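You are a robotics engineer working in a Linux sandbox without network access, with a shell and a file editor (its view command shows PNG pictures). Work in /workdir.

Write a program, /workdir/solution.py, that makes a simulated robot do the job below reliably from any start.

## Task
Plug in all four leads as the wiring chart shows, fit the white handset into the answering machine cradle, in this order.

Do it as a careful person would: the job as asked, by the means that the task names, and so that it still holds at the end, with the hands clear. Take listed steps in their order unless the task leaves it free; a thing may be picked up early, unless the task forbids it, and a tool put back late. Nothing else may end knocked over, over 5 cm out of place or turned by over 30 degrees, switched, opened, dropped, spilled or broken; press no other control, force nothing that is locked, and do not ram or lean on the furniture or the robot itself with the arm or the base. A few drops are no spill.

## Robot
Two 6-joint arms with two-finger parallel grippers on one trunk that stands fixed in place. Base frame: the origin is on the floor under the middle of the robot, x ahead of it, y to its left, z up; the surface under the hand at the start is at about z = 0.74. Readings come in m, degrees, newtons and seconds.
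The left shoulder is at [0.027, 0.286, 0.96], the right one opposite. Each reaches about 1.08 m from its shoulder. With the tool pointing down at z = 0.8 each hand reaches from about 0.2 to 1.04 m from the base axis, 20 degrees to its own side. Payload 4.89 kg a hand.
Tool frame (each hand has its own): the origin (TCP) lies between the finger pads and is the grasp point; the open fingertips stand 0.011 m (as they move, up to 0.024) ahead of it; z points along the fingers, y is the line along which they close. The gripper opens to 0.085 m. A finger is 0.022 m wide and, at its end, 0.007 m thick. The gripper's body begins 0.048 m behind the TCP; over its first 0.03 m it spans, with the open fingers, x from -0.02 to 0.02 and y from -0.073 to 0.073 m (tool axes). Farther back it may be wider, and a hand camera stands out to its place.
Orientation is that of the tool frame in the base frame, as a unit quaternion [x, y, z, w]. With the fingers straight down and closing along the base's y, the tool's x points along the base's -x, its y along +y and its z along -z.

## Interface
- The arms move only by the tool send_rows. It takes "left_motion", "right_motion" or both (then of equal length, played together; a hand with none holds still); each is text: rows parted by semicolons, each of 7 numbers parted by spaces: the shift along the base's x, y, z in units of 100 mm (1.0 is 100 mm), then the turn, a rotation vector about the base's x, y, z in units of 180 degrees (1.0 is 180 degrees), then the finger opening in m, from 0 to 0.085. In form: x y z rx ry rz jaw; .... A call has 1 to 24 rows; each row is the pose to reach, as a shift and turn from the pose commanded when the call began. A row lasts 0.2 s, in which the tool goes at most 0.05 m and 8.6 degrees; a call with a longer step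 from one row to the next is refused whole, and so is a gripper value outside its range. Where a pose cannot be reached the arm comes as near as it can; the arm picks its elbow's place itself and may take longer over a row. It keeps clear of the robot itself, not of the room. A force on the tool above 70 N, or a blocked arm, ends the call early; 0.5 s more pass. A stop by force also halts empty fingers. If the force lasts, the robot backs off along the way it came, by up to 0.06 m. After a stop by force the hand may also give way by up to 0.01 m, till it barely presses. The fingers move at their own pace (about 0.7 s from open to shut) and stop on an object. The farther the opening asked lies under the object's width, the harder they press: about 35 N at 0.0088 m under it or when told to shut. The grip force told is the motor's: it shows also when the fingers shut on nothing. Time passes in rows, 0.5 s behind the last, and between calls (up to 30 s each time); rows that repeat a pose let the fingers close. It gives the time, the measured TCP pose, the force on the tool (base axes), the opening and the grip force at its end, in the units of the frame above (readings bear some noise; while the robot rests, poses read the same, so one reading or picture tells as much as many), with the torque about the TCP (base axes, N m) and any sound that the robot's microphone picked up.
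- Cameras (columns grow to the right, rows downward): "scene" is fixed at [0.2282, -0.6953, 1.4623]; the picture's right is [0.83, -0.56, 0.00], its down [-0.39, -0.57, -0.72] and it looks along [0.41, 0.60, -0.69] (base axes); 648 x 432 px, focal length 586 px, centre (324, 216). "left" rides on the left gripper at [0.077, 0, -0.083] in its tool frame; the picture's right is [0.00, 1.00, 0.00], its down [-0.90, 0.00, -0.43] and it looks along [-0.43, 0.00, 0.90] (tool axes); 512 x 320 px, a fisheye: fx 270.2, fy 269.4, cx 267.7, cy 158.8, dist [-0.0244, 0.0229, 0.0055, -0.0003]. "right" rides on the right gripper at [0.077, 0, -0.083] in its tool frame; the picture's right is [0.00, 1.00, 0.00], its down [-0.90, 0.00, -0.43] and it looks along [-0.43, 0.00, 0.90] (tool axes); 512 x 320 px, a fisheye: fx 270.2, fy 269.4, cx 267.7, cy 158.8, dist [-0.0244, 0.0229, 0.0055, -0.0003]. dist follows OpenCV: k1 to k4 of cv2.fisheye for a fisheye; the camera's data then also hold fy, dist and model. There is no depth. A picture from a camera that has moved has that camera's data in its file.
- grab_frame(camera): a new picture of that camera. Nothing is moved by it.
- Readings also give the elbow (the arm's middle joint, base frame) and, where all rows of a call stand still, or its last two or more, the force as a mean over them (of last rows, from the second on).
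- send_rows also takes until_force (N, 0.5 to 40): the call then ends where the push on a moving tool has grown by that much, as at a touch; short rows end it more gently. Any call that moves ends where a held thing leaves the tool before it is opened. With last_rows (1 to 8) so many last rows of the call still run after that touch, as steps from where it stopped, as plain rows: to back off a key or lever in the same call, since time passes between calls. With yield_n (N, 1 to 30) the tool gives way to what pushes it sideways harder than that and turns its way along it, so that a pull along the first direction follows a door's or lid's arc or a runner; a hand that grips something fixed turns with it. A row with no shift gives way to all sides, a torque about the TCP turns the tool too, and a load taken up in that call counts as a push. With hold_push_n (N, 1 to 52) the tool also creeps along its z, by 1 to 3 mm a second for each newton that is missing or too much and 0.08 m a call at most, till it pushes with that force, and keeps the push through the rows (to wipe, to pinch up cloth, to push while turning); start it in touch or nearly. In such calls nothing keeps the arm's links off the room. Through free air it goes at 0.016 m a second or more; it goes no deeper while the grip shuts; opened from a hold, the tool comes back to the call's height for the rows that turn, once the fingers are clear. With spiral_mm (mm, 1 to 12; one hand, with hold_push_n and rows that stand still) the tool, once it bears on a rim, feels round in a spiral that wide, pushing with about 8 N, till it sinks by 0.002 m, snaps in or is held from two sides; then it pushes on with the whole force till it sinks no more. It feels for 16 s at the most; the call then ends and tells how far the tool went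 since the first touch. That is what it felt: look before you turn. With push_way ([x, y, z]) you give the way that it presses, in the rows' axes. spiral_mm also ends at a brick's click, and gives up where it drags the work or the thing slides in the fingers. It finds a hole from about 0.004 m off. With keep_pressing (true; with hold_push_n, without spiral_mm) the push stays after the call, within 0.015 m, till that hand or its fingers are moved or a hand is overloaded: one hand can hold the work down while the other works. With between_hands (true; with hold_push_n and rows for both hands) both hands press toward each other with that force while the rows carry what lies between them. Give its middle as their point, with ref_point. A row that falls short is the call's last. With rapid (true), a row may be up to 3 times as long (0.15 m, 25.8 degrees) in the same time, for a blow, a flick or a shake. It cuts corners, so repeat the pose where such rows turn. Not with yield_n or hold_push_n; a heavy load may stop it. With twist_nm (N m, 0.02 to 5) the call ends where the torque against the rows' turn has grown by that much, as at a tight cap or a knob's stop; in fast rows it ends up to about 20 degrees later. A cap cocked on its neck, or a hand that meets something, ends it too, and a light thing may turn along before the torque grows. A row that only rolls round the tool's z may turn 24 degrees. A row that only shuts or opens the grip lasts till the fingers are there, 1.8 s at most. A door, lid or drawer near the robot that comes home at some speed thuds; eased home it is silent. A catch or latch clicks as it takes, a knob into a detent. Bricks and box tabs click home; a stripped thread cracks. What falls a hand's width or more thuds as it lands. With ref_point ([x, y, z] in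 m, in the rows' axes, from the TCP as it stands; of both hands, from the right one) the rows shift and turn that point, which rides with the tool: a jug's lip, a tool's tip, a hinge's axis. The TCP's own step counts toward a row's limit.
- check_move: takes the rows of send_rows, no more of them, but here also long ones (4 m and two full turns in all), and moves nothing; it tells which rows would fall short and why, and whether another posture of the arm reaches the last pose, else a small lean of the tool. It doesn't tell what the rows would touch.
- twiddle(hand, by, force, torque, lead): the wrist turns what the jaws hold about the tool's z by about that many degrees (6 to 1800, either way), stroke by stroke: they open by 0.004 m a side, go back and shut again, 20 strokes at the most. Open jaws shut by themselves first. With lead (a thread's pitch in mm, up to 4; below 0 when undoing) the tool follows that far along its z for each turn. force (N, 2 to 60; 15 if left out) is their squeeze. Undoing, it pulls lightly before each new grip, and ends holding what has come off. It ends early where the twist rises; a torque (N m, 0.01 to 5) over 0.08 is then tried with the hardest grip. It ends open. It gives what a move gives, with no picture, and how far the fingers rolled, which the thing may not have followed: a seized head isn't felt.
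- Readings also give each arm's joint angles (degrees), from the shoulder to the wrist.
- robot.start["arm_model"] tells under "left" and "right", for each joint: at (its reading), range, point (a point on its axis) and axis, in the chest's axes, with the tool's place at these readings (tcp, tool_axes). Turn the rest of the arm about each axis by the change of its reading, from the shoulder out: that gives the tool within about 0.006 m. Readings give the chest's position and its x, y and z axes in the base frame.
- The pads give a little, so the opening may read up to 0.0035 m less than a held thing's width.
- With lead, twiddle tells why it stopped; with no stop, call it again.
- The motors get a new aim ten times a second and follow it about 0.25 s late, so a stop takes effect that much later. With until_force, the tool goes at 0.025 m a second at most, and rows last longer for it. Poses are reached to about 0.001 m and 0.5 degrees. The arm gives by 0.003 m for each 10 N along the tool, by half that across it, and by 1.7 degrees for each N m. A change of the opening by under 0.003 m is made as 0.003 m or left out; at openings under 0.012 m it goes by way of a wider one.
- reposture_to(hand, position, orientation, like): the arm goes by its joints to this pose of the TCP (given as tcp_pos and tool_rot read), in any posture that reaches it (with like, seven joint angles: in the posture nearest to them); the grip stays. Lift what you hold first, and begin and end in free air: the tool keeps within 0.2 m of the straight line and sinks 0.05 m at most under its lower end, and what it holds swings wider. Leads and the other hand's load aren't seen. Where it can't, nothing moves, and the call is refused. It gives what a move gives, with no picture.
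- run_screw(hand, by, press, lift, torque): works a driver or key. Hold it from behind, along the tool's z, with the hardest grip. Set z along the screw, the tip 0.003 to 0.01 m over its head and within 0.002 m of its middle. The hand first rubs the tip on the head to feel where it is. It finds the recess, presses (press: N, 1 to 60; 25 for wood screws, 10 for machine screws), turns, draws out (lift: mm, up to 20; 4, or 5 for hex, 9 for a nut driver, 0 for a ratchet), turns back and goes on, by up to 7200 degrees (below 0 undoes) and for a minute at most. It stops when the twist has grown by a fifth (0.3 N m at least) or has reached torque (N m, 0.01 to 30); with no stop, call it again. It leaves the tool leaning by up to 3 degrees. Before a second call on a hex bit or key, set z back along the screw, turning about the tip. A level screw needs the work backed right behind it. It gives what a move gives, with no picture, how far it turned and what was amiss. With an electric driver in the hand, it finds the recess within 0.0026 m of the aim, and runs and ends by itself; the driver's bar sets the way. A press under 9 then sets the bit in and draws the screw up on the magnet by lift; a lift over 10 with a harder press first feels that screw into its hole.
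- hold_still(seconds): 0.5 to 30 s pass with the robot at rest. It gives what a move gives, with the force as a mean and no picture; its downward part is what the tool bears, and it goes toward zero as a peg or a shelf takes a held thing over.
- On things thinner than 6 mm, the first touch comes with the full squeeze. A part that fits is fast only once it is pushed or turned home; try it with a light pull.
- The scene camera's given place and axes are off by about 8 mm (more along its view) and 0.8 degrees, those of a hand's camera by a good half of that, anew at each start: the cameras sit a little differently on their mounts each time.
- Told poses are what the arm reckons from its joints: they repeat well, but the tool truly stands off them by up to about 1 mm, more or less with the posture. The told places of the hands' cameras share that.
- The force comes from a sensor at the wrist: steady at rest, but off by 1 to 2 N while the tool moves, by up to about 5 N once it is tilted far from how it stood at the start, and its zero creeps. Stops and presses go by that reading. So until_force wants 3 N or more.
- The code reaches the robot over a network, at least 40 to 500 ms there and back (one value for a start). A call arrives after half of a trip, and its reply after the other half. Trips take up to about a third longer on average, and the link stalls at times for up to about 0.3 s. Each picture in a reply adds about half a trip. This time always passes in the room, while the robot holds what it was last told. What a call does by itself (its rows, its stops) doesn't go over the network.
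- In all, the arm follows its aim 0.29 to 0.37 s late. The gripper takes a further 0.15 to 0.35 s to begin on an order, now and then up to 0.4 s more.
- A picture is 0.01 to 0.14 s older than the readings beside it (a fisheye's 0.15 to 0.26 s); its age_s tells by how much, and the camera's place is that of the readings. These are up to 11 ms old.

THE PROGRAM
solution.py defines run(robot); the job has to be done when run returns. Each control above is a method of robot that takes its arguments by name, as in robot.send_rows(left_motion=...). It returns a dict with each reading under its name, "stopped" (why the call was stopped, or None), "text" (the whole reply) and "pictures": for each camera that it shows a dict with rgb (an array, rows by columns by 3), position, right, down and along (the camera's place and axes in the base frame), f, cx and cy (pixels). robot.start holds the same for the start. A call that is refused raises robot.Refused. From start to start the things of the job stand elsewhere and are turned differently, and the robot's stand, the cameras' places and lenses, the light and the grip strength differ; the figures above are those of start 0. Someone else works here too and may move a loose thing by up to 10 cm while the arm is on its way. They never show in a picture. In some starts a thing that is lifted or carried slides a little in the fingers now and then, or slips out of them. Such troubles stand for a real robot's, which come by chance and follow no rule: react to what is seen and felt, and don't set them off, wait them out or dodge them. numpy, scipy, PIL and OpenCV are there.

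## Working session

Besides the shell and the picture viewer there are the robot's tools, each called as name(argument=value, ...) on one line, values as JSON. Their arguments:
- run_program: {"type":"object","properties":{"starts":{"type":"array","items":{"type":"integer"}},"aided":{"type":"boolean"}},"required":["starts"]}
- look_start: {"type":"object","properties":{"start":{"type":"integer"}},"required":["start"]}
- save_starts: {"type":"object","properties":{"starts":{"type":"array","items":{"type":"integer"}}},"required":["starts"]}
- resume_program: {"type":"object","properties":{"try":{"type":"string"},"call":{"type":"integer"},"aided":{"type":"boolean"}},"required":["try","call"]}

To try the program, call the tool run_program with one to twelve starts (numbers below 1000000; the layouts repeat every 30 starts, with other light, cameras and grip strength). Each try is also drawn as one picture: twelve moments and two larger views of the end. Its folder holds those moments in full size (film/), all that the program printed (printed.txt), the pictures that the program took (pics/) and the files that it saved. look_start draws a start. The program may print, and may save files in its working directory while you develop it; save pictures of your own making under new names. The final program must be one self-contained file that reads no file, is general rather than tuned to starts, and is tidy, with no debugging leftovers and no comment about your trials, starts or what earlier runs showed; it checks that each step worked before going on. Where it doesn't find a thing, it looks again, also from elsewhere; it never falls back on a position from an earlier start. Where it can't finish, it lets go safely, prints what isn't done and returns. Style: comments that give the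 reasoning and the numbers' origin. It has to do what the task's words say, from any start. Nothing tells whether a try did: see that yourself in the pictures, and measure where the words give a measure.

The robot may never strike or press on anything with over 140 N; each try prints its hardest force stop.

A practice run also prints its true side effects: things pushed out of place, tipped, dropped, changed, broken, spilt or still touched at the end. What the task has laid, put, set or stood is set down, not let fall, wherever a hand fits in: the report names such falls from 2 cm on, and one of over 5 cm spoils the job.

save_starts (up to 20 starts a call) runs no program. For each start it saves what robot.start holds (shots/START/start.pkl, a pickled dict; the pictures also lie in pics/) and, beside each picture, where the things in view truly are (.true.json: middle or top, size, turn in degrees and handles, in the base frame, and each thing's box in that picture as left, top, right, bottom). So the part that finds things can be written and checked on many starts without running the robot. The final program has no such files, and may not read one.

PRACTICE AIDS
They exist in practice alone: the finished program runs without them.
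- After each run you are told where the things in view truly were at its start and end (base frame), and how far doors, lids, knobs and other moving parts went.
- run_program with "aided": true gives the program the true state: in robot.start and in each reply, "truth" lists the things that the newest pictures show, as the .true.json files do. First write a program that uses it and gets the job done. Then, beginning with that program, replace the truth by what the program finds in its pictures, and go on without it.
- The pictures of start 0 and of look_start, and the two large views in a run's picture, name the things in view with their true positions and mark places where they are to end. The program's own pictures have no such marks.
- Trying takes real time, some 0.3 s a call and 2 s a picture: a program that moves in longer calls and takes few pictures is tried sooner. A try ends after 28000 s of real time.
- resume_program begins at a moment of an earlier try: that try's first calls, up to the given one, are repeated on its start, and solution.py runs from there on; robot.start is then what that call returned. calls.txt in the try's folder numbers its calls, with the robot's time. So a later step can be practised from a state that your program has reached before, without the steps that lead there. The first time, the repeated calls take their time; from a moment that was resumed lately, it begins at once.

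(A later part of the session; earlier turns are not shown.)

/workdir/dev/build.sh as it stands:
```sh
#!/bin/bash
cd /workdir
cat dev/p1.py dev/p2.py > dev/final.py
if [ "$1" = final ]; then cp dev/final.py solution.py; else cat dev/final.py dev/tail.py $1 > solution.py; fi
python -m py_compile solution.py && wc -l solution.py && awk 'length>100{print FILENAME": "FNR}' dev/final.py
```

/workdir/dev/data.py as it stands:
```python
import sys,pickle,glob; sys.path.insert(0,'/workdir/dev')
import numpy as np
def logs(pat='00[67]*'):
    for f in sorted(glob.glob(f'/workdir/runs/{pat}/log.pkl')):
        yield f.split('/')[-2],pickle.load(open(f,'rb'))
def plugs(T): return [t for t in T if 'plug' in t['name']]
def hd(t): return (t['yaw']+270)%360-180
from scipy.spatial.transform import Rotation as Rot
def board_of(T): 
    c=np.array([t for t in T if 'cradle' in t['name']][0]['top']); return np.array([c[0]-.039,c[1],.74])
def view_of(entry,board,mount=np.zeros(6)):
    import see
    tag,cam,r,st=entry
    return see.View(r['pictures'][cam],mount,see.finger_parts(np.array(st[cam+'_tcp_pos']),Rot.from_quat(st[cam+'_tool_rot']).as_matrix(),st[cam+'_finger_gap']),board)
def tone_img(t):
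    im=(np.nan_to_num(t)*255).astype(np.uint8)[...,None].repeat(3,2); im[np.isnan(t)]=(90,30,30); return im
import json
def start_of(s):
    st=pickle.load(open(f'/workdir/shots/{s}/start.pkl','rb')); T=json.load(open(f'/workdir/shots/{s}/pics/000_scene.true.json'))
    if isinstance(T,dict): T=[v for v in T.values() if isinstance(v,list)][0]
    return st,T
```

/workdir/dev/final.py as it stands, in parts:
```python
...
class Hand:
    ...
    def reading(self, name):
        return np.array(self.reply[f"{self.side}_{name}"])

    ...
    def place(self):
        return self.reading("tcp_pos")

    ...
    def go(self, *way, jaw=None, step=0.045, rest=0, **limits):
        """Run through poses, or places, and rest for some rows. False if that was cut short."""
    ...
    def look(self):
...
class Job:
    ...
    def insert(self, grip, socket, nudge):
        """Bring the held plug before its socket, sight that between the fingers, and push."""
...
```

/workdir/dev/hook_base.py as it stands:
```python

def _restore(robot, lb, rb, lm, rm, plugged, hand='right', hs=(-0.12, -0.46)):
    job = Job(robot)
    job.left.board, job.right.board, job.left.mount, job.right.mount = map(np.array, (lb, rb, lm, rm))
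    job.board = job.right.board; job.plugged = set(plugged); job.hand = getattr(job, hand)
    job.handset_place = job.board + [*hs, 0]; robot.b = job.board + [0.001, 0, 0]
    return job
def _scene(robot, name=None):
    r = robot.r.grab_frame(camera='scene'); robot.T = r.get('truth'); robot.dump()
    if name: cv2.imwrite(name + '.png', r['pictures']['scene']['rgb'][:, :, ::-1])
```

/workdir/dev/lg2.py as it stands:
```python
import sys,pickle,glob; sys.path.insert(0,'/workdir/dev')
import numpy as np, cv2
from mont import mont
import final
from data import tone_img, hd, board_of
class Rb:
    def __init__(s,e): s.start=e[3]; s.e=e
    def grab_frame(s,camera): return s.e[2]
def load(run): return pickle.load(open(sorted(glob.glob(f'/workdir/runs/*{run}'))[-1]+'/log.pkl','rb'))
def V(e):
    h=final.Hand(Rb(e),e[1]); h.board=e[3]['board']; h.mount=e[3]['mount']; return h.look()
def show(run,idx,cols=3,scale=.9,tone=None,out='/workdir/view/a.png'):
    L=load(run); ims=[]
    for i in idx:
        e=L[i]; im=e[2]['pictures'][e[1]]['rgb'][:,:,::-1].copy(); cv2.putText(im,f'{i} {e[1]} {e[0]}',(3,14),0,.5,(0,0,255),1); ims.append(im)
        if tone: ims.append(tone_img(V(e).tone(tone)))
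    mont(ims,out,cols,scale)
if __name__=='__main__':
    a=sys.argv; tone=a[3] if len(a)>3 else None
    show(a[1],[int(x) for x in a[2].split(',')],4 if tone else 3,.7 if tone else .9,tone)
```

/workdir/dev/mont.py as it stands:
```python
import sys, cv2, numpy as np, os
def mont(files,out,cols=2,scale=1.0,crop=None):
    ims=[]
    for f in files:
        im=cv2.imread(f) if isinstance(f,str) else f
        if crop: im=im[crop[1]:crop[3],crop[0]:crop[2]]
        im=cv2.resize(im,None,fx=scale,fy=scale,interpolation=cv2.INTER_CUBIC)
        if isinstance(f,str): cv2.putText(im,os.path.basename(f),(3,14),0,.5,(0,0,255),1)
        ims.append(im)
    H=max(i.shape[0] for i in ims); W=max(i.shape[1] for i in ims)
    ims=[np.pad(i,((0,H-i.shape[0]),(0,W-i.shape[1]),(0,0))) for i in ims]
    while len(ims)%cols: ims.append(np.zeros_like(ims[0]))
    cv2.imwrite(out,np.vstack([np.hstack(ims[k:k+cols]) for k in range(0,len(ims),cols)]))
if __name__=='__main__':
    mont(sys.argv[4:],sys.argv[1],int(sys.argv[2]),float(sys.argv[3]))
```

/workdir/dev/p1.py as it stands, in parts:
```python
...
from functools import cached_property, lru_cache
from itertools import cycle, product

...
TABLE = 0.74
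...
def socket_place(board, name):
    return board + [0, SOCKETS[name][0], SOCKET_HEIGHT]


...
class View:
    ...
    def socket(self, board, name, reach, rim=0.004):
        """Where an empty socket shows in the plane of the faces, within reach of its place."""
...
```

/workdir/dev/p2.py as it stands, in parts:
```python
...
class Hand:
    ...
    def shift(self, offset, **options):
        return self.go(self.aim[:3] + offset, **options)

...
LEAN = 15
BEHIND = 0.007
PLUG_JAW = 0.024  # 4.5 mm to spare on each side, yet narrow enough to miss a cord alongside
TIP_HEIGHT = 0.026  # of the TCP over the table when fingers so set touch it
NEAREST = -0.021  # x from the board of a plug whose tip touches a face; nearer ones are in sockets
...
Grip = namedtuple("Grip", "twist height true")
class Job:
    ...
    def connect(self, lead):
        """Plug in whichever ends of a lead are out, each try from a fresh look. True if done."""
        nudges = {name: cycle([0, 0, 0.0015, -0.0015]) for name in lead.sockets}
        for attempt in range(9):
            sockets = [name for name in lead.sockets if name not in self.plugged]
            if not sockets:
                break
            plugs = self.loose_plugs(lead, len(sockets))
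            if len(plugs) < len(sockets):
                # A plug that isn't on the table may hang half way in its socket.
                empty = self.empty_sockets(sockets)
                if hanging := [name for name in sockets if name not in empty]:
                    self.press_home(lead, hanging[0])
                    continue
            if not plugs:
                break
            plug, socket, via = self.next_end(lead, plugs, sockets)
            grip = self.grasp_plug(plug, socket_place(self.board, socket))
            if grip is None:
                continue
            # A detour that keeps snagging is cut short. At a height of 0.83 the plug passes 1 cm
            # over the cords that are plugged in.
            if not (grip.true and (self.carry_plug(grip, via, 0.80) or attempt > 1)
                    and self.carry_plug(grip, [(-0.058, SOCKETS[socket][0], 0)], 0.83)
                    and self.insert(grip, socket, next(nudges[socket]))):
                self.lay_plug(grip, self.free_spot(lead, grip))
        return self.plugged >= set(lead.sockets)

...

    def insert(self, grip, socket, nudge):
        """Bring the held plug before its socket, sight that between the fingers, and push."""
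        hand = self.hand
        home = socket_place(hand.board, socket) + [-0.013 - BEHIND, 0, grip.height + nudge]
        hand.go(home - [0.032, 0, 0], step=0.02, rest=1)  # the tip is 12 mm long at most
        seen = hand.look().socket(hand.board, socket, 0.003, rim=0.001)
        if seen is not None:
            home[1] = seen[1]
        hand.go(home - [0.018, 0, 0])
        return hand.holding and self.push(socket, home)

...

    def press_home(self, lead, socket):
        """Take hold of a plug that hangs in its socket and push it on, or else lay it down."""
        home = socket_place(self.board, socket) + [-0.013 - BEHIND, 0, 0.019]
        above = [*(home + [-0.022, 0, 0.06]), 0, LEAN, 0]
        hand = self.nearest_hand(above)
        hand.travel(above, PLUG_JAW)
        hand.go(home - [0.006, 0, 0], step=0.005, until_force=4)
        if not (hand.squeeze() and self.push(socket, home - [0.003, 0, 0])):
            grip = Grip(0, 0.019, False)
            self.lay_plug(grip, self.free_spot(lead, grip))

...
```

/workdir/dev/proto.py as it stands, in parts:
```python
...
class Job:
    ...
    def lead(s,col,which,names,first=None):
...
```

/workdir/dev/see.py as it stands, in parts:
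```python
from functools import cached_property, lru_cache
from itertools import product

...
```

```bash
cd /workdir; n=$(grep -n -m1 '>> connect \[machine' runs/018_start202/trace.txt | cut -d: -f1); sed -n "$n,\$p" runs/018_start202/trace.txt | grep -v -E ' pic[0-9]|<< find|carry_plug|withdraw|loose_plugs' | head -78 | cut -c1-175; tail -1 runs/018_start202/trace.txt
```

```text
>> connect [machine 6 V]
    c161 t294.6 l _drop_go [-0.3595  0.4589  1.0998] -0 0 F [0.2, -0.7, 0.6] gap 0.028 
    c162 t297.9 r _drop_go [-0.1503 -0.1395  0.9997] 0 -0 F [0.0, -0.3, -0.6] gap 0.0852 
      T grn(-0.013,0.012,0.788,0,90)
<< next_end [black(-0.1072,-0.1636,8,s0.97),machine 6 V,[]]
>> grasp_plug [black(-0.1072,-0.1636,8,s0.97),[0.6893, -0.0313, 0.7892]]
    c164 t301.3 r _drop_go [-0.0774 -0.1593  0.9305] 8 10 F [0.0, -0.5, 0.2] gap 0.0236 
<< look_again black(-0.1070,-0.1629,8,s0.96)
    c166 t302.9 r _drop_go [-0.1303 -0.1661  0.9302] 8 15 F [0.5, -0.4, 0.7] gap 0.0236 
    c167 t307.9 r _drop_go [-0.1309 -0.1656  0.8287] 8 15 F [0.4, -0.7, 0.7] gap 0.0236 
<< look_again black(-0.1073,-0.1631,8,s0.95)
    c169 t309.1 r _drop_go [-0.1303 -0.1668  0.8288] 8 15 F [0.4, -0.1, 0.9] gap 0.0236 
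    c170 t312.4 r _drop_go [-0.1147 -0.164   0.7687] 8 15 F [0.3, -0.6, 0.6] gap 0.0236 
    c171 t313.6 r _drop_go [-0.1149 -0.1642  0.7661] 8 15 F [0.2, -1.0, 1.7] gap 0.0236 ['stopped in row 2 (right hand): FORCE']
    c172 t314.5 r _drop_go [-0.115  -0.1639  0.7671] 8 15 F [-0.1, -1.1, 1.1] gap 0.0236 
    c173 t316.1 r _drop_go [-0.115  -0.1639  0.7672] 8 15 F [-0.2, -0.7, 1.2] gap 0.0124 
<< grasp_plug Grip(tw0,h0.0207,True)
    c174 t318.1 r _drop_go [-0.1152 -0.1642  0.8001] 8 15 F [-0.1, -0.9, 0.2] gap 0.0124 
    c175 t325.1 r _drop_go [-0.0583 -0.0522  0.8303] 0 15 F [-0.2, -0.6, 0.3] gap 0.0124 
>> insert [Grip(tw0,h0.0207,True),machine 6 V,0]
    c176 t326.4 r _drop_go [-0.0516 -0.0517  0.8101] 0 15 F [0.1, -0.1, 0.6] gap 0.0124 
      T bla(-0.047,-0.051,0.791,0,97) bla(-0.096,-0.232,0.746,-40,90)
    c178 t327.4 r _drop_go [-0.0381 -0.052   0.8106] 0 15 F [-0.2, -0.4, 0.1] gap 0.0124 
    c179 t329.0 r _drop_go [-0.0286 -0.052   0.8095] 0 15 F [-0.4, -0.2, 0.1] gap 0.0124 ['stopped in row 5 (right hand): FORCE']
    c180 t330.5 r _drop_go [-0.0279 -0.0518  0.8094] 0 14 F [-0.1, -0.2, 0.1] gap 0.0124 ['stopped in row 5 (right hand): FORCE']
    c181 t332.8 r _drop_go [-0.0153 -0.0519  0.8041] 0 12 F [-2.0, -1.3, 1.0] gap 0.0124 ['stopped in row 9 (right hand): FORCE']
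    c182 t334.6 r _drop_go [-0.0546 -0.0516  0.8092] 0 13 F [0.8, -0.3, 0.0] gap 0.0124 
<< insert False
<< free_spot [-0.06,-0.058,0]
>> lay_plug [Grip(tw0,h0.0207,True),[-0.06,-0.058,0]]
    c183 t335.9 r _drop_go [-0.0598 -0.0582  0.8095] 0 15 F [0.3, -0.5, 0.4] gap 0.0124 
    c184 t338.6 r _drop_go [-0.059  -0.0582  0.7765] 0 15 F [0.5, -0.4, 3.0] gap 0.0124 ['stopped in row 11 (right hand): FORCE']
    c185 t339.6 r _drop_go [-0.0598 -0.0578  0.7774] 0 15 F [0.7, -0.6, 2.8] gap 0.0124 
    c186 t341.1 r _drop_go [-0.0597 -0.0579  0.7771] 0 15 F [0.0, -0.5, 0.6] gap 0.0284 
    c187 t347.9 r _drop_go [-0.0598 -0.0582  0.9295] 0 15 F [0.5, -0.8, 0.1] gap 0.0284 
<< lay_plug True
    c188 t350.9 r _drop_go [-0.1503 -0.1396  0.9992] -0 0 F [0.0, 0.1, -0.4] gap 0.0852 
      T bla(-0.061,-0.057,0.748,6,96) bla(-0.096,-0.231,0.746,-47,90)
<< next_end [black(-0.0572,-0.0566,7,s0.97),machine 6 V,[]]
>> grasp_plug [black(-0.0572,-0.0566,7,s0.97),[0.6893, -0.0313, 0.7892]]
    c190 t354.0 r _drop_go [-0.0273 -0.0529  0.9296] 7 10 F [0.0, -0.3, 0.4] gap 0.024 
<< look_again black(-0.0572,-0.0568,6,s0.95)
    c192 t355.5 r _drop_go [-0.0811 -0.0591  0.9295] 6 15 F [0.3, -0.9, 0.4] gap 0.024 
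    c193 t360.4 r _drop_go [-0.0808 -0.0592  0.8286] 6 15 F [0.3, -0.4, 0.8] gap 0.024 
<< look_again black(-0.0559,-0.0564,6,s0.94)
    c195 t361.7 r _drop_go [-0.0808 -0.0591  0.8288] 6 15 F [0.3, -0.5, 0.8] gap 0.024 
    c196 t365.0 r _drop_go [-0.065  -0.0571  0.7692] 6 15 F [0.2, -0.7, 1.1] gap 0.024 
    c197 t366.2 r _drop_go [-0.065  -0.0573  0.7665] 6 15 F [0.2, -0.4, 1.8] gap 0.024 ['stopped in row 2 (right hand): FORCE']
    c198 t367.1 r _drop_go [-0.0649 -0.0573  0.7673] 6 15 F [0.2, -0.3, 1.1] gap 0.024 
    c199 t369.1 r _drop_go [-0.0648 -0.0573  0.7674] 6 15 F [0.2, -0.5, 1.2] gap 0.0124 
<< grasp_plug Grip(tw0,h0.0209,True)
    c200 t371.1 r _drop_go [-0.0649 -0.0573  0.8   ] 6 15 F [0.9, -0.4, 0.0] gap 0.0124 
    c201 t373.4 r _drop_go [-0.0585 -0.0515  0.83  ] 0 15 F [0.0, -1.0, 0.6] gap 0.0124 
>> insert [Grip(tw0,h0.0209,True),machine 6 V,0]
    c202 t374.7 r _drop_go [-0.052  -0.0517  0.8098] 0 15 F [0.0, -0.8, 1.0] gap 0.0124 
      T bla(-0.048,-0.051,0.790,0,96) bla(-0.096,-0.232,0.746,-46,90)
    c204 t375.8 r _drop_go [-0.038  -0.0523  0.8103] 0 15 F [-0.3, -0.8, 0.8] gap 0.0124 
    c205 t377.3 r _drop_go [-0.0286 -0.0513  0.8096] 0 15 F [-0.7, 0.0, 0.5] gap 0.0124 ['stopped in row 5 (right hand): FORCE']
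    c206 t378.9 r _drop_go [-0.0274 -0.052   0.8102] 0 14 F [-1.5, -0.1, 0.4] gap 0.0124 ['stopped in row 5 (right hand): FORCE']
    c207 t381.2 r _drop_go [-0.0152 -0.0519  0.804 ] 0 12 F [-1.1, -1.1, 0.1] gap 0.0124 ['stopped in row 9 (right hand): FORCE']
    c208 t382.9 r _drop_go [-0.0548 -0.0513  0.8093] 0 12 F [0.6, -0.3, 0.6] gap 0.0124 
<< insert False
<< free_spot [-0.064,-0.094,0]
>> lay_plug [Grip(tw0,h0.0209,True),[-0.064,-0.094,0]]
    c209 t385.7 r _drop_go [-0.0636 -0.0936  0.8098] 0 15 F [0.5, -0.7, 0.3] gap 0.0124 
    c210 t388.4 r _drop_go [-0.0634 -0.0938  0.7773] 0 15 F [1.2, 0.0, 3.0] gap 0.0124 ['stopped in row 11 (right hand): FORCE']
    c211 t389.3 r _drop_go [-0.0634 -0.0937  0.7783] 0 15 F [1.3, 0.3, 3.0] gap 0.0124 
    c212 t390.9 r _drop_go [-0.0636 -0.0938  0.7776] 0 15 F [0.2, -0.1, 1.0] gap 0.0284 
    c213 t397.7 r _drop_go [-0.0637 -0.0942  0.9294] 0 15 F [0.2, -0.7, 0.3] gap 0.0284 
<< lay_plug True
    c214 t400.6 r _drop_go [-0.15   -0.1397  0.9999] 0 0 F [0.3, -0.1, -0.6] gap 0.0852 
      T bla(-0.062,-0.094,0.748,-3,100) bla(-0.096,-0.231,0.746,-40,90)
<< next_end [black(-0.0588,-0.0943,-2,s0.97),machine 6 V,[]]
>> grasp_plug [black(-0.0588,-0.0943,-2,s0.97),[0.6893, -0.0313, 0.7892]]
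    c216 t404.1 r _drop_go [-0.0292 -0.0952  0.9302] -2 10 F [-0.1, -0.1, 0.7] gap 0.0236 
<< look_again black(-0.0590,-0.0944,-3,s0.96)
    c218 t405.5 r _drop_go [-0.0823 -0.0929  0.9298] -3 15 F [0.6, -0.4, 0.0] gap 0.0236 
    c219 t410.5 r _drop_go [-0.0832 -0.0931  0.8289] -3 15 F [0.6, -0.1, 1.2] gap 0.0236 
boards [0.6894 0.0201 0.7406] [0.6893 0.0207 0.7412] [0.691 0.02  0.824] [-0.0029  0.0011 -0.0025  0.001   0.0047 -0.0038] [ 0.0002 -0.0054 -0.008  -0.0031 -0.0053 -0.0107]
```

```bash
cd /workdir; cat > dev/insstat.py <<'E'
import re,glob,sys,collections
rows=[]
for f in sorted(glob.glob('/workdir/runs/'+sys.argv[1]+'*/trace.txt')):
    L=open(f).read().split('\n'); run=f.split('/')[-2]
    for i,l in enumerate(L):
        if l.startswith('>> insert'):
            m=re.match(r'>> insert \[Grip\(tw[-\d]+,h([\d.]+),\w+\),([^,]+),([-\d.]+)\]',l)
            j=next((k for k in range(i,len(L)) if L[k].startswith('<< insert')),None)
            if j is None: continue
            T=[t for k in range(i,j) if L[k].startswith('      T') for t in re.findall(r'(\w+)\(([-\d.]+),([-\d.]+),([\d.]+),([-\d]+),(\d+)\)',L[k]) if -0.06<float(t[1])<-0.035 and float(t[3])>.775]
            n=sum('FORCE' in L[k] for k in range(i,j))
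            rows.append((run,m[2],float(m[3]),L[j].endswith('True'),n,(float(T[0][3]),int(T[0][5]),int(T[0][4]),float(T[0][1])) if T else None))
if __name__=='__main__':
    print(len(rows),sum(r[3] for r in rows))
    C=collections.Counter((' V' in r[1],r[5][1],r[3]) for r in rows if r[5])
    for b in (False,True): print('barrel' if b else 'modular',{k[1]:(C[b,k[1],True],C[b,k[1],False]) for k in sorted(C) if k[0]==b})
    C=collections.Counter((' V' in r[1],r[5][0],r[3]) for r in rows if r[5])
    for b in (False,True): print('barrel' if b else 'modular',{k[1]:(C[b,k[1],True],C[b,k[1],False]) for k in sorted(C) if k[0]==b})
    for r in rows:
        if not r[3] and r[0][-3:] not in ('122','179'): print(r)
E
python dev/insstat.py 01[2-8] | cut -c1-400 | head -60
```

```text
565 513
modular {78: (1, 0), 88: (1, 0), 89: (3, 0), 90: (222, 1), 91: (9, 0), 92: (7, 0), 93: (11, 0), 94: (4, 0), 95: (1, 0), 97: (1, 0), 100: (0, 1)}
barrel {78: (1, 0), 88: (1, 0), 89: (1, 0), 90: (223, 3), 91: (13, 0), 92: (8, 0), 93: (3, 0), 94: (2, 0), 95: (1, 0), 96: (0, 2), 97: (0, 1), 100: (0, 2), 103: (0, 12), 104: (0, 6), 105: (0, 20), 106: (0, 1), 107: (0, 2), 108: (0, 1)}
modular {0.787: (12, 0), 0.788: (140, 0), 0.789: (103, 2), 0.79: (4, 0), 0.791: (1, 0)}
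barrel {0.786: (3, 0), 0.787: (53, 0), 0.788: (155, 0), 0.789: (39, 6), 0.79: (2, 7), 0.791: (1, 14), 0.792: (0, 10), 0.793: (0, 10), 0.794: (0, 3)}
('012_start71', 'machine 6 V', 0.0, False, 3, (0.789, 90, 0, -0.046))
('012_start71', 'machine 6 V', 0.0, False, 3, (0.789, 90, 0, -0.044))
('012_start71', 'machine 6 V', 0.0, False, 3, (0.789, 90, 1, -0.046))
('015_start118', 'TEL', 0.0, False, 3, (0.789, 100, 1, -0.043))
('016_start143', 'battery 12 V', 0.0, False, 3, (0.789, 96, 0, -0.047))
('018_start202', 'machine 6 V', 0.0, False, 3, (0.791, 97, 0, -0.047))
('018_start202', 'machine 6 V', 0.0, False, 3, (0.79, 96, 0, -0.048))
('018_start202', 'machine 6 V', 0.0015, False, 3, (0.792, 100, 0, -0.048))
('018_start202', 'machine 6 V', -0.0015, False, 3, (0.79, 100, -1, -0.049))
('018_start202', 'machine 6 V', 0.0, False, 3, (0.793, 105, -1, -0.047))
('018_start202', 'machine 6 V', 0.0, False, 3, (0.792, 105, -1, -0.048))
('018_start202', 'machine 6 V', 0.0015, False, 3, (0.793, 105, 0, -0.048))
('018_start202', 'machine 6 V', -0.0015, False, 3, (0.791, 105, 0, -0.047))
('018_start202', 'machine 6 V', 0.0, False, 3, (0.792, 105, 0, -0.047))
('018_start202', 'machine 6 V', 0.0, False, 3, (0.792, 105, 0, -0.048))
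('018_start202', 'machine 6 V', 0.0015, False, 3, (0.794, 105, 0, -0.047))
('018_start202', 'machine 6 V', -0.0015, False, 3, (0.79, 105, 0, -0.048))
('018_start202', 'machine 6 V', 0.0, False, 3, (0.792, 105, 0, -0.047))
('018_start202', 'machine 6 V', 0.0, False, 3, (0.792, 105, 0, -0.048))
('018_start202', 'machine 6 V', 0.0015, False, 3, (0.794, 105, 0, -0.047))
('018_start202', 'machine 6 V', -0.0015, False, 3, (0.79, 105, 0, -0.048))
('018_start202', 'machine 6 V', 0.0, False, 3, (0.793, 108, 0, -0.047))
('018_start202', 'machine 6 V', 0.0, False, 3, (0.792, 105, 0, -0.048))
('018_start202', 'machine 6 V', 0.0, False, 3, (0.793, 107, 0, -0.048))
('018_start202', 'machine 6 V', 0.0015, False, 3, (0.793, 105, 0, -0.048))
('018_start202', 'machine 6 V', -0.0015, False, 3, (0.791, 105, 0, -0.047))
('018_start202', 'machine 6 V', 0.0, False, 3, (0.793, 107, 0, -0.048))
('018_start202', 'machine 6 V', 0.0, False, 3, (0.792, 105, 1, -0.047))
('018_start202', 'machine 6 V', 0.0015, False, 3, (0.794, 105, 0, -0.047))
('018_start202', 'machine 6 V', -0.0015, False, 3, (0.791, 105, 1, -0.047))
('018_start202', 'machine 6 V', 0.0, False, 3, (0.792, 105, 0, -0.048))
```

```bash
cd /workdir; grep -o 'bla([^)]*)' runs/018_start202/trace.txt | awk -F'[(,)]' '$3>-0.2 && $3<0' | head -24 | tr '\n' ' '; python - <<'E'
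import sys; sys.path.insert(0,'/workdir/dev')
from lg2 import *; from final import *
L=load('018_start202'); ims=[]
idx=[i for i,e in enumerate(L) if e[0]=='insert']; print(idx[:12])
for i in [idx[4],idx[5],idx[8],idx[9]]:
    for k in (i-1,i):
        e=L[k]; im=e[2]['pictures'][e[1]]['rgb'][:,:,::-1].copy(); im=cv2.resize(im[70:290,160:380],None,fx=1.7,fy=1.7,interpolation=cv2.INTER_CUBIC); cv2.putText(im,f'{k} {e[0]}',(3,14),0,.5,(0,0,255),1); ims.append(im)
del L
L=load('018_start206'); idx=[i for i,e in enumerate(L) if e[0]=='insert']
for k in idx[0],idx[2],idx[4],idx[5]:
    e=L[k]; im=e[2]['pictures'][e[1]]['rgb'][:,:,::-1].copy(); im=cv2.resize(im[70:290,160:380],None,fx=1.7,fy=1.7,interpolation=cv2.INTER_CUBIC); cv2.putText(im,f'206: {k} {e[0]}',(3,14),0,.5,(0,0,255),1); ims.append(im)
mont(ims,'/workdir/view/a.png',4,1)
E
```

```text
bla(-0.110,-0.163,0.746,8,90) bla(-0.047,-0.051,0.791,0,97) bla(-0.061,-0.057,0.748,6,96) bla(-0.048,-0.051,0.790,0,96) bla(-0.062,-0.094,0.748,-3,100) bla(-0.048,-0.051,0.792,0,100) bla(-0.056,-0.055,0.749,6,104) bla(-0.053,-0.052,0.749,35,103) bla(-0.053,-0.052,0.749,39,100) bla(-0.049,-0.052,0.790,-1,100) bla(-0.060,-0.112,0.749,29,105) bla(-0.047,-0.051,0.793,-1,105) bla(-0.063,-0.056,0.749,40,105) bla(-0.048,-0.051,0.792,-1,105) bla(-0.057,-0.108,0.749,26,105) bla(-0.048,-0.051,0.793,0,105) bla(-0.063,-0.057,0.749,39,105) bla(-0.047,-0.052,0.791,0,105) bla(-0.059,-0.108,0.749,23,105) bla(-0.047,-0.052,0.792,0,105) bla(-0.063,-0.057,0.749,38,105) bla(-0.048,-0.051,0.792,0,105) bla(-0.051,-0.107,0.749,25,105) bla(-0.047,-0.051,0.794,0,105) [26, 30, 37, 41, 45, 49, 53, 57, 61, 65, 69, 73]
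```

View /workdir/view/a.png

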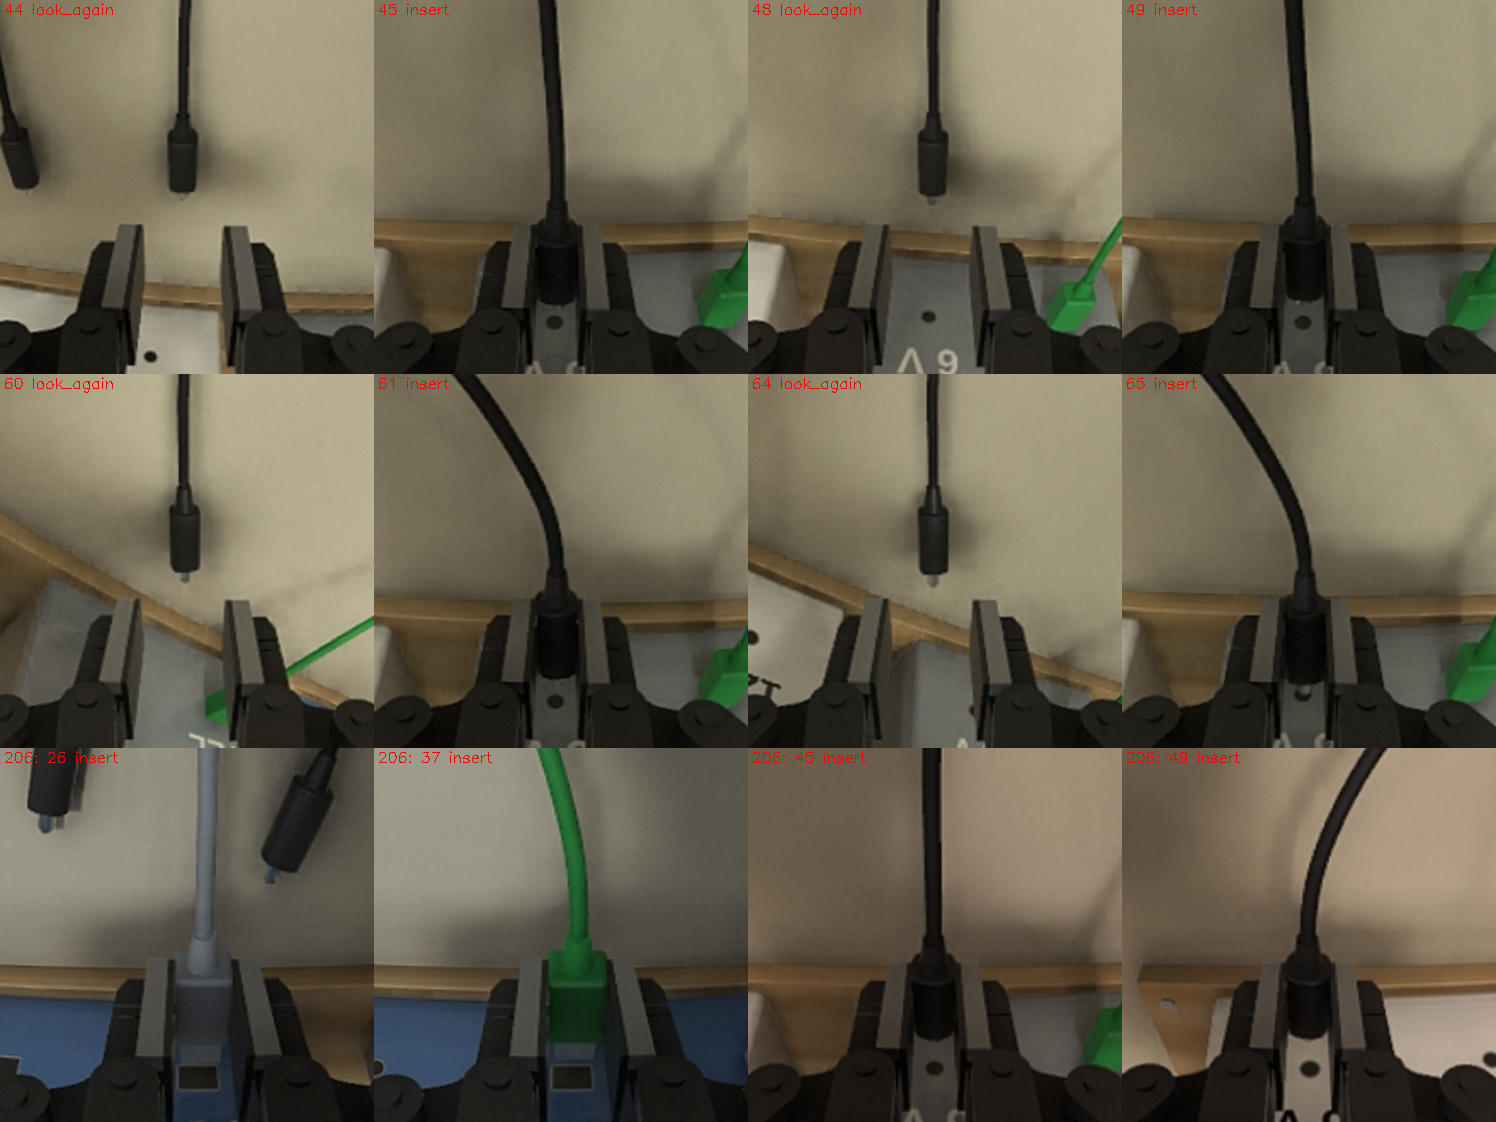

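```bash
cd /workdir; cat > dev/insstat2.py <<'E'
import re,glob,sys,collections,numpy as np
rows=[]
for f in sorted(glob.glob('/workdir/runs/01[2-8]*/trace.txt')):
    L=open(f).read().split('\n'); run=f.split('/')[-2]
    if run in('017_start179','016_start122'): continue
    B=[np.array(x.split(),float) for x in re.findall(r'\[([^\]]*)\]',[l for l in L if l.startswith('boards')][0])]
    for i,l in enumerate(L):
        if l.startswith('>> insert'):
            m=re.match(r'>> insert \[Grip\(tw[-\d]+,h([\d.]+),\w+\),([^,]+),([-\d.]+)\]',l)
            j=next((k for k in range(i,len(L)) if L[k].startswith('<< insert')),None)
            if j is None: continue
            P=[(float(re.search(r'\[ ?([-\d.]+)',L[k])[1])-(B[0][0]-B[1][0])*(' l ' in L[k][:20]),'snap' in L[k]) for k in range(i,j) if 'FORCE' in L[k] or 'snap' in L[k]]
            T=[t for k in range(i,j) if L[k].startswith('      T') for t in re.findall(r'(\w+)\(([-\d.]+),([-\d.]+),([\d.]+),([-\d]+),(\d+)\)',L[k]) if -0.06<float(t[1])<-0.035 and float(t[3])>.775]
            if P: rows.append((run,' V' in m[2],L[j].endswith('True'),[round(p[0]*1000,1) for p in P],next((k for k,p in enumerate(P) if p[1]),-1),T[0][1:] if T else None))
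for b in 0,1:
    print('barrel' if b else 'modular')
    for k in (0,1,2,-1):
        R=[r for r in rows if r[1]==b and r[4]==k]
        if R: print('  snap at',k,len(R),'first',np.percentile([r[3][0] for r in R],[0,2,10,50,90,100]),'snap pos',np.percentile([r[3][k] for r in R],[0,10,50,90,100]))
    for r in sorted([r for r in rows if r[1]==b and r[2]],key=lambda r:r[3][0])[:6]: print('   ',r)
    for r in [r for r in rows if r[1]==b and (not r[2] or r[4]==2)][:12]: print('  F',r)
E
python dev/insstat2.py; for d in runs/01[78]*; do echo -n "$(grep -c snap $d/trace.txt) "; done; python - <<'E'
import pickle
L=pickle.load(open('/workdir/runs/018_start206/log.pkl','rb'))
print([t for t in L[45][2]['truth'] if 'plug' in t['name']][-3:])
E
```

```text
modular
  snap at 0 20 first [-23.8   -23.648 -23.22  -22.45  -21.49  -21.4  ] snap pos [-23.8  -23.22 -22.45 -21.49 -21.4 ]
  snap at 1 231 first [-32.8  -31.16 -28.   -25.5  -23.4  -21.4 ] snap pos [-23.  -21.3 -20.3 -19.2 -16.2]
  snap at 2 2 first [-29.7   -29.686 -29.63  -29.35  -29.07  -29.   ] snap pos [-19.1  -18.84 -17.8  -16.76 -16.5 ]
  snap at -1 1 first [-33.4 -33.4 -33.4 -33.4 -33.4 -33.4] snap pos [-19.8 -19.8 -19.8 -19.8 -19.8]
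    ('013_start87', False, True, [np.float64(-32.8), np.float64(-22.1), np.float64(-22.2)], 1, ('-0.043', '0.390', '0.787', '0', '90'))
    ('012_start83', False, True, [np.float64(-32.7), np.float64(-21.7), np.float64(-21.6)], 1, ('-0.043', '0.390', '0.788', '0', '90'))
    ('016_start132', False, True, [np.float64(-32.1), np.float64(-21.3), np.float64(-21.4)], 1, ('-0.043', '0.265', '0.788', '0', '90'))
    ('015_start178', False, True, [np.float64(-31.8), np.float64(-20.2), np.float64(-20.2)], 1, ('-0.045', '0.012', '0.788', '0', '90'))
    ('017_start177', False, True, [np.float64(-31.4), np.float64(-20.0), np.float64(-20.0)], 1, ('-0.045', '0.195', '0.788', '1', '90'))
    ('013_start86', False, True, [np.float64(-31.0), np.float64(-20.3), np.float64(-20.5)], 1, ('-0.044', '0.195', '0.787', '0', '92'))
  F ('013_start86', False, True, [np.float64(-29.7), np.float64(-25.5), np.float64(-19.1), np.float64(-19.0)], 2, ('-0.044', '0.265', '0.787', '0', '97'))
  F ('015_start118', False, False, [np.float64(-33.4), np.float64(-27.0), np.float64(-19.8)], -1, ('-0.043', '0.012', '0.789', '1', '100'))
  F ('018_start195', False, True, [np.float64(-29.0), np.float64(-27.5), np.float64(-16.5), np.float64(-16.7)], 2, ('-0.045', '0.012', '0.791', '0', '78'))
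barrel
  snap at 0 13 first [-23.2  -23.2  -23.02 -21.9  -21.32 -21.3 ] snap pos [-23.2  -23.02 -21.9  -21.32 -21.3 ]
  snap at 1 234 first [-30.3 -27.4 -26.4 -25.1 -23.1 -21.2] snap pos [-21.6 -19.9 -18.  -15.6 -14.6]
  snap at 2 1 first [-28.1 -28.1 -28.1 -28.1 -28.1 -28.1] snap pos [-15.5 -15.5 -15.5 -15.5 -15.5]
  snap at -1 30 first [-31.    -30.478 -29.26  -28.05  -27.57  -27.1  ] snap pos [-23.8  -22.6  -20.15 -15.48 -15.2 ]
    ('013_start96', True, True, [np.float64(-30.3), np.float64(-19.3), np.float64(-19.4)], 1, ('-0.045', '-0.164', '0.789', '0', '95'))
    ('012_start76', True, True, [np.float64(-29.7), np.float64(-20.8), np.float64(-20.8)], 1, ('-0.043', '-0.053', '0.788', '-1', '90'))
    ('018_start192', True, True, [np.float64(-29.5), np.float64(-19.0), np.float64(-19.1)], 1, ('-0.046', '0.125', '0.787', '0', '90'))
    ('013_start90', True, True, [np.float64(-29.1), np.float64(-18.9), np.float64(-18.8)], 1, ('-0.047', '0.126', '0.788', '0', '90'))
    ('016_start120', True, True, [np.float64(-28.1), np.float64(-20.2), np.float64(-15.5), np.float64(-15.4)], 2, ('-0.047', '0.125', '0.791', '3', '78'))
    ('013_start87', True, True, [np.float64(-27.4), np.float64(-21.6), np.float64(-21.9)], 1, ('-0.044', '0.125', '0.787', '0', '90'))
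  F ('012_start71', True, False, [np.float64(-30.1), np.float64(-24.3), np.float64(-23.6)], -1, ('-0.046', '-0.060', '0.789', '0', '90'))
  F ('012_start71', True, False, [np.float64(-31.0), np.float64(-24.1), np.float64(-23.5)], -1, ('-0.044', '-0.060', '0.789', '0', '90'))
  F ('012_start71', True, False, [np.float64(-29.8), np.float64(-27.5), np.float64(-23.8)], -1, ('-0.046', '-0.060', '0.789', '1', '90'))
  F ('016_start120', True, True, [np.float64(-28.1), np.float64(-20.2), np.float64(-15.5), np.float64(-15.4)], 2, ('-0.047', '0.125', '0.791', '3', '78'))
  F ('016_start143', True, False, [np.float64(-29.2), np.float64(-26.7), np.float64(-15.3)], -1, ('-0.047', '-0.165', '0.789', '0', '96'))
  F ('018_start202', True, False, [np.float64(-28.6), np.float64(-27.9), np.float64(-15.3)], -1, ('-0.047', '-0.051', '0.791', '0', '97'))
  F ('018_start202', True, False, [np.float64(-28.6), np.float64(-27.4), np.float64(-15.2)], -1, ('-0.048', '-0.051', '0.790', '0', '96'))
  F ('018_start202', True, False, [np.float64(-28.0), np.float64(-26.3), np.float64(-15.5)], -1, ('-0.048', '-0.051', '0.792', '0', '100'))
  F ('018_start202', True, False, [np.float64(-27.9), np.float64(-26.0), np.float64(-17.7)], -1, ('-0.049', '-0.052', '0.790', '-1', '100'))
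  F ('018_start202', True, False, [np.float64(-28.7), np.float64(-25.9), np.float64(-20.7)], -1, ('-0.047', '-0.051', '0.793', '-1', '105'))
  F ('018_start202', True, False, [np.float64(-27.6), np.float64(-25.4), np.float64(-19.9)], -1, ('-0.048', '-0.051', '0.792', '-1', '105'))
  F ('018_start202', True, False, [np.float64(-27.8), np.float64(-24.3), np.float64(-19.6)], -1, ('-0.048', '-0.051', '0.793', '0', '105'))
8 8 8 8 8 8 8 8 8 8 8 5 8 8 8 8 8 8 8 9 8 5 8 8 [{'name': 'black plug', 'centre': [0.474, 0.166, 0.746], 'size': [0.013, 0.013, 0.046], 'yaw': -154.0, 'tilt': 90, 'foot_top_z': [0.74, 0.753]}, {'name': 'black plug', 'centre': [0.645, -0.103, 0.789], 'size': [0.013, 0.013, 0.046], 'yaw': -90.0, 'tilt': 90, 'foot_top_z': [0.782, 0.795]}, {'name': 'black plug', 'centre': [0.625, -0.226, 0.746], 'size': [0.013, 0.013, 0.046], 'yaw': -104.0, 'tilt': 90, 'foot_top_z': [0.739, 0.754]}]
```

```bash
cd /workdir; cat > dev/insz.py <<'E'
import re,glob,sys,collections,numpy as np
rows=[]
for f in sorted(glob.glob('/workdir/runs/01[2-8]*/trace.txt')):
    L=open(f).read().split('\n'); run=f.split('/')[-2]
    if run in('017_start179','016_start122','018_start202'): continue
    B=[np.array(x.split(),float) for x in re.findall(r'\[([^\]]*)\]',[l for l in L if l.startswith('boards')][0])]
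    for i,l in enumerate(L):
        if l.startswith('>> insert'):
            j=next((k for k in range(i,len(L)) if L[k].startswith('<< insert')),None)
            if j is None or not l.endswith(',0]'): continue
            T=[t for k in range(i,j) if L[k].startswith('      T') for t in re.findall(r'(\w+)\(([-\d.]+),([-\d.]+),([\d.]+),([-\d]+),(\d+)\)',L[k]) if -0.06<float(t[1])<-0.035 and float(t[3])>.775]
            left=' l ' in L[i+1][:20]
            P=[float(re.search(r'\[ ?([-\d.]+)',L[k])[1])-(B[0][0]-B[1][0])*left for k in range(i,j) if 'FORCE' in L[k] or 'snap' in L[k]]
            if T and P: rows.append((' V' in l,B[0 if left else 1][2]-.74,float(T[0][3])-.788,int(T[0][5])-90,P[0],float(T[0][1])))
R=np.array(rows)
for b in 0,1:
    r=R[(R[:,0]==b)&(R[:,3]==0)]
    print(b,len(r),'z mean,sd',r[:,2].mean()*1e3,r[:,2].std()*1e3,'slope',np.polyfit(r[:,1],r[:,2],1),'w/o',(r[:,2]-r[:,1]).mean()*1e3,(r[:,2]-r[:,1]).std()*1e3)
    r=R[R[:,0]==b]; tip=(r[:,2]+.023*np.sin(np.radians(r[:,3])))*1e3
    for lo in np.arange(-3.5,4,1):
        m=(tip>=lo)&(tip<lo+1)
        if m.any(): print('  tip z',lo+.5,m.sum(),'first touch',np.round(np.percentile(r[m,4],[0,10,50,90])*1e3,1))
E
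python dev/insz.py; grep -n -E '^ *(17[5-9]|18[0-2])\b' runs/018_start202/calls.txt | cut -c1-150
```

```text
0 213 z mean,sd 0.422535211267606 0.5731546464612909 slope [9.36855683e-01 3.02019504e-04] w/o 0.29389671361501973 0.37667974796159637
  tip z -2.0 1 first touch [-29. -29. -29. -29.]
  tip z -1.0 6 first touch [-32.8 -30.8 -26.4 -23.6]
  tip z 0.0 125 first touch [-32.7 -28.4 -25.4 -22.9]
  tip z 1.0 106 first touch [-29.7 -27.3 -25.2 -22.7]
  tip z 2.0 11 first touch [-29.7 -27.8 -26.  -25.1]
1 220 z mean,sd -0.09090909090909098 0.6185827576801459 slope [ 9.31167629e-01 -6.55136101e-05] w/o -0.06363636363637327 0.3991416410082722
  tip z -2.0 4 first touch [-28.1 -27.1 -24.6 -24.3]
  tip z -1.0 50 first touch [-29.5 -26.2 -25.  -23. ]
  tip z 0.0 150 first touch [-29.7 -26.4 -25.1 -22.7]
  tip z 1.0 34 first touch [-31.  -26.9 -25.2 -23.1]
  tip z 2.0 8 first touch [-26.2 -26.1 -25.6 -23.9]
  tip z 3.0 4 first touch [-30.3 -30.  -27.  -23.2]
  tip z 4.0 1 first touch [-24.5 -24.5 -24.5 -24.5]
175:175 325.1 s send_rows
176:176 326.4 s send_rows
177:177 326.5 s grab_frame
178:178 327.4 s send_rows
179:179 329.0 s send_rows
180:180 330.5 s send_rows
181:181 332.8 s send_rows
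182:182 334.6 s send_rows
```

```bash
cd /workdir; grep -A1 '>> insert' runs/018_start202/trace.txt | grep -o 'c[0-9]* t' | tr '\n' ' '; cat > dev/hook_b.py <<'E'
def _run(robot):
    job = _restore(robot, [0.6894,0.0201,0.7406],[0.6893,0.0207,0.7412],[-0.0029,0.0011,-0.0025,0.001,0.0047,-0.0038],[0.0002,-0.0054,-0.008,-0.0031,-0.0053,-0.0107], ['LINE','DSL','PHONE','TEL'])
    hand = job.right; hand.jaw = 0
    home = hand.aim[:3] + [0.032, 0, 0]
    for dz in 0, -0.002, -0.004, -0.006, -0.008, -0.010, -0.012, 0.002:
        hand.go(home + [-0.014, 0, dz], step=0.01)
        hand.go(home + [0.012, 0, dz], step=0.004, until_force=6); a = hand.place[0] - home[0]
        hand.go(home + [0.016, 0, dz], step=0.004, until_force=14); b = hand.place[0] - home[0]
        snap = 'snap' in hand.reply['text']
        hand.look()
        t = [t for t in robot.T if 'black plug' in t['name'] and t['centre'][2] > .77]
        print(dz, round(a * 1e3, 1), round(b * 1e3, 1), snap, hand.reading('ft_torque'), [(x['centre'], x['tilt']) for x in t])
        if snap: break
        hand.go(home + [-0.014, 0, dz], step=0.01)
E
cat dev/hook_base.py dev/hook_b.py > dev/_h.py; dev/build.sh dev/_h.py
```

```text
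c70 t c92 t c131 t c153 t c176 t c202 t c228 t c254 t c276 t c302 t c328 t c354 t c380 t c418 t c444 t c470 t c496 t c522 t c548 t c574 t c600 t c626 t c664 t c690 t c716 t c742 t c768 t c794 t c820 t c846 t c872 t 1208 solution.py
```

resume_program(try="018_start202", call=176, aided=true)

```text
start 202: the program ran to its end; ended at 364 s after 40 calls; force stops 0; side effects: ph power2 lead a is still touched; picture: runs/019_start202/film.png
truly, at the start (base frame, m): grey lead middle [0.46, 0.323, 0.743]; grey plug middle [0.532, 0.406, 0.746], turned -60.0 degrees; grey plug middle [0.568, 0.344, 0.746], turned -60.0 degrees; green lead middle [0.464, 0.144, 0.743]; green plug middle [0.574, 0.143, 0.746], turned -110.0 degrees; green plug middle [0.55, 0.075, 0.746], turned -110.0 degrees; black lead middle [0.508, 0.23, 0.743]; black plug middle [0.608, 0.271, 0.746], turned -87.0 degrees; black plug middle [0.612, 0.199, 0.746], turned -87.0 degrees; black lead middle [0.484, -0.193, 0.743]; black plug middle [0.581, -0.143, 0.746], turned -82.0 degrees; black plug middle [0.59, -0.214, 0.746], turned -82.0 degrees; white handset middle [0.719, -0.388, 0.814], turned 32.0 degrees; answering machine cradle top [0.73, 0.02, 0.824], turned -90.0 degrees
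truly, at the end (base frame, m): grey lead middle [0.579, 0.348, 0.766]; grey plug middle [0.678, 0.41, 0.788], turned -90.0 degrees; grey plug middle [0.678, 0.285, 0.788], turned -90.0 degrees; green lead middle [0.585, 0.123, 0.768]; green plug middle [0.678, 0.215, 0.788], turned -90.0 degrees; green plug middle [0.678, 0.032, 0.788], turned -90.0 degrees; black lead middle [0.486, 0.314, 0.743]; black plug middle [0.604, 0.271, 0.746], turned -119.0 degrees; black plug middle [0.489, 0.201, 0.746], turned -157.0 degrees; black lead middle [0.546, -0.084, 0.755]; black plug middle [0.662, -0.032, 0.794], turned -90.0 degrees; black plug middle [0.595, -0.212, 0.746], turned -139.0 degrees; white handset middle [0.569, -0.44, 0.814], turned -90.0 degrees; answering machine cradle top [0.73, 0.02, 0.824], turned -90.0 degrees; wiring chart middle [0.963, 0.113, 0.873], turned -89.0 degrees
0 -9.3 -9.2 False [ 0.03  0.12 -0.02] [([0.667, -0.031, 0.791], 96)]
-0.002 -8.8 -8.1 False [ 0.1   0.26 -0.06] [([0.667, -0.032, 0.786], 95)]
-0.004 -5.9 -3.7 False [ 0.14  0.1  -0.06] [([0.672, -0.032, 0.786], 95)]
-0.006 -6.0 -4.2 False [ 0.04  0.1  -0.08] [([0.671, -0.032, 0.786], 96)]
-0.008 -8.6 -7.7 False [ 0.03 -0.02 -0.09] [([0.668, -0.031, 0.785], 97)]
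-0.01 -8.9 -8.9 False [0.11 0.04 0.01] [([0.667, -0.03, 0.781], 97)]
-0.012 -8.9 -9.0 False [ 0.04  0.07 -0.03] [([0.667, -0.031, 0.779], 97)]
0.002 -9.0 -8.9 False [0.06 0.05 0.  ] [([0.667, -0.031, 0.793], 97)]
real 59 cpu 1 sim 364.1 pics 8 {'grasp_plug': 0, 'insert': 0, 'lay_plug': 0, 'park': 0, 'cradle': 0} []
```

```bash
cd /workdir; python - <<'E'
p='dev/p2.py'; s=open(p).read()
old=s[s.index('    def insert(self'):s.index('    def press_home')]
new='''    def insert(self, grip, socket):
        """Bring the held plug before its socket, sight that between the fingers, and push."""
        hand = self.hand
        # Heights count from the table that the fingers have touched: that is surer than a look.
        home = socket_place(np.r_[hand.board[:2], TABLE], socket) + [HOME, 0, grip.height]
        hand.go(home - [0.032, 0, 0], step=0.02, rest=1)  # the tip is 12 mm long at most
        seen = hand.look().socket(hand.board, socket, 0.003, rim=0.001)
        if seen is not None:
            home[1] = seen[1]
        hand.go(home - [0.018, 0, 0])
        return hand.holding and self.push(socket, home)

    def push(self, socket, home):
        """Push till the plug snaps in and let go, or back it out again."""
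        hand = self.hand

        def snaps(force):  # aiming past home by what the arm and the pads give under that force
            hand.go([home[0] + 0.008 + 0.0005 * force, *hand.aim[1:3]], step=0.004,
                    until_force=force)
            return "snap" in hand.reply["text"]

        face = None
        # A plug that has pitched in the fingers, mostly nose up, misses in height. Its opening
        # takes the tip within some 2 mm and lets a light push go 3 mm deeper than the face does.
        for rise in np.array([0, -1, -2, 1, -3, 2, -4, -5]) * 0.0025:
            if rise:
                hand.go([home[0] - 0.018, *hand.aim[1:3]], home + [-0.018, 0, rise], step=0.01)
            snapped = snaps(8)
            face = face or hand.place[0]
            if not rise or hand.place[0] > face + 0.002:
                # The most force is for a plug that is nearly home: on the face it would twist it.
                snapped = snapped or snaps(30) or hand.place[0] > home[0] - 0.004 and snaps(40)
            if snapped:
                snaps(15)  # a light latch takes up to 2 mm before the plug is fully in
                self.plugged.add(socket)
                hand.go(jaw=PLUG_JAW + 0.004, rest=2)
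                hand.shift([-0.012, 0, 0.05], step=0.01, until_force=8)
                return True
            if not hand.holding:
                break
        hand.go([home[0] - 0.035, *hand.aim[1:3]], step=0.01)
        return False

'''
s=s.replace(old,new)
s=s.replace('''        nudges = {name: cycle([0, 0, 0.0015, -0.0015]) for name in lead.sockets}
''','')
s=s.replace("self.insert(grip, socket, next(nudges[socket]))","self.insert(grip, socket)")
s=s.replace("socket_place(self.board, socket) + [-0.013 - BEHIND, 0, 0.019]","socket_place(self.board, socket) + [HOME, 0, 0.019]")
s=s.replace('''BEHIND = 0.007
''','''BEHIND = 0.007
HOME = -0.013 - BEHIND  # the TCP's x from the board by then
''')
open(p,'w').write(s)
p='dev/p1.py'; s=open(p).read(); s=s.replace('from itertools import cycle, product','from itertools import product'); open(p,'w').write(s)
E
cat > dev/hook_b.py <<'E'
def _run(robot):
    job = _restore(robot, [0.6894,0.0201,0.7406],[0.6893,0.0207,0.7412],[-0.0029,0.0011,-0.0025,0.001,0.0047,-0.0038],[0.0002,-0.0054,-0.008,-0.0031,-0.0053,-0.0107], ['LINE','DSL','PHONE','TEL'])
    hand = job.right; hand.jaw = 0
    print(job.insert(Grip(0, 0.0209, True), 'machine 6 V'))
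    hand.look()
    print('\n'.join(l[:150] for l in _TXT))
E
cat dev/hook_base.py dev/hook_b.py > dev/_h.py; dev/build.sh dev/_h.py
```

```text
1212 solution.py
```

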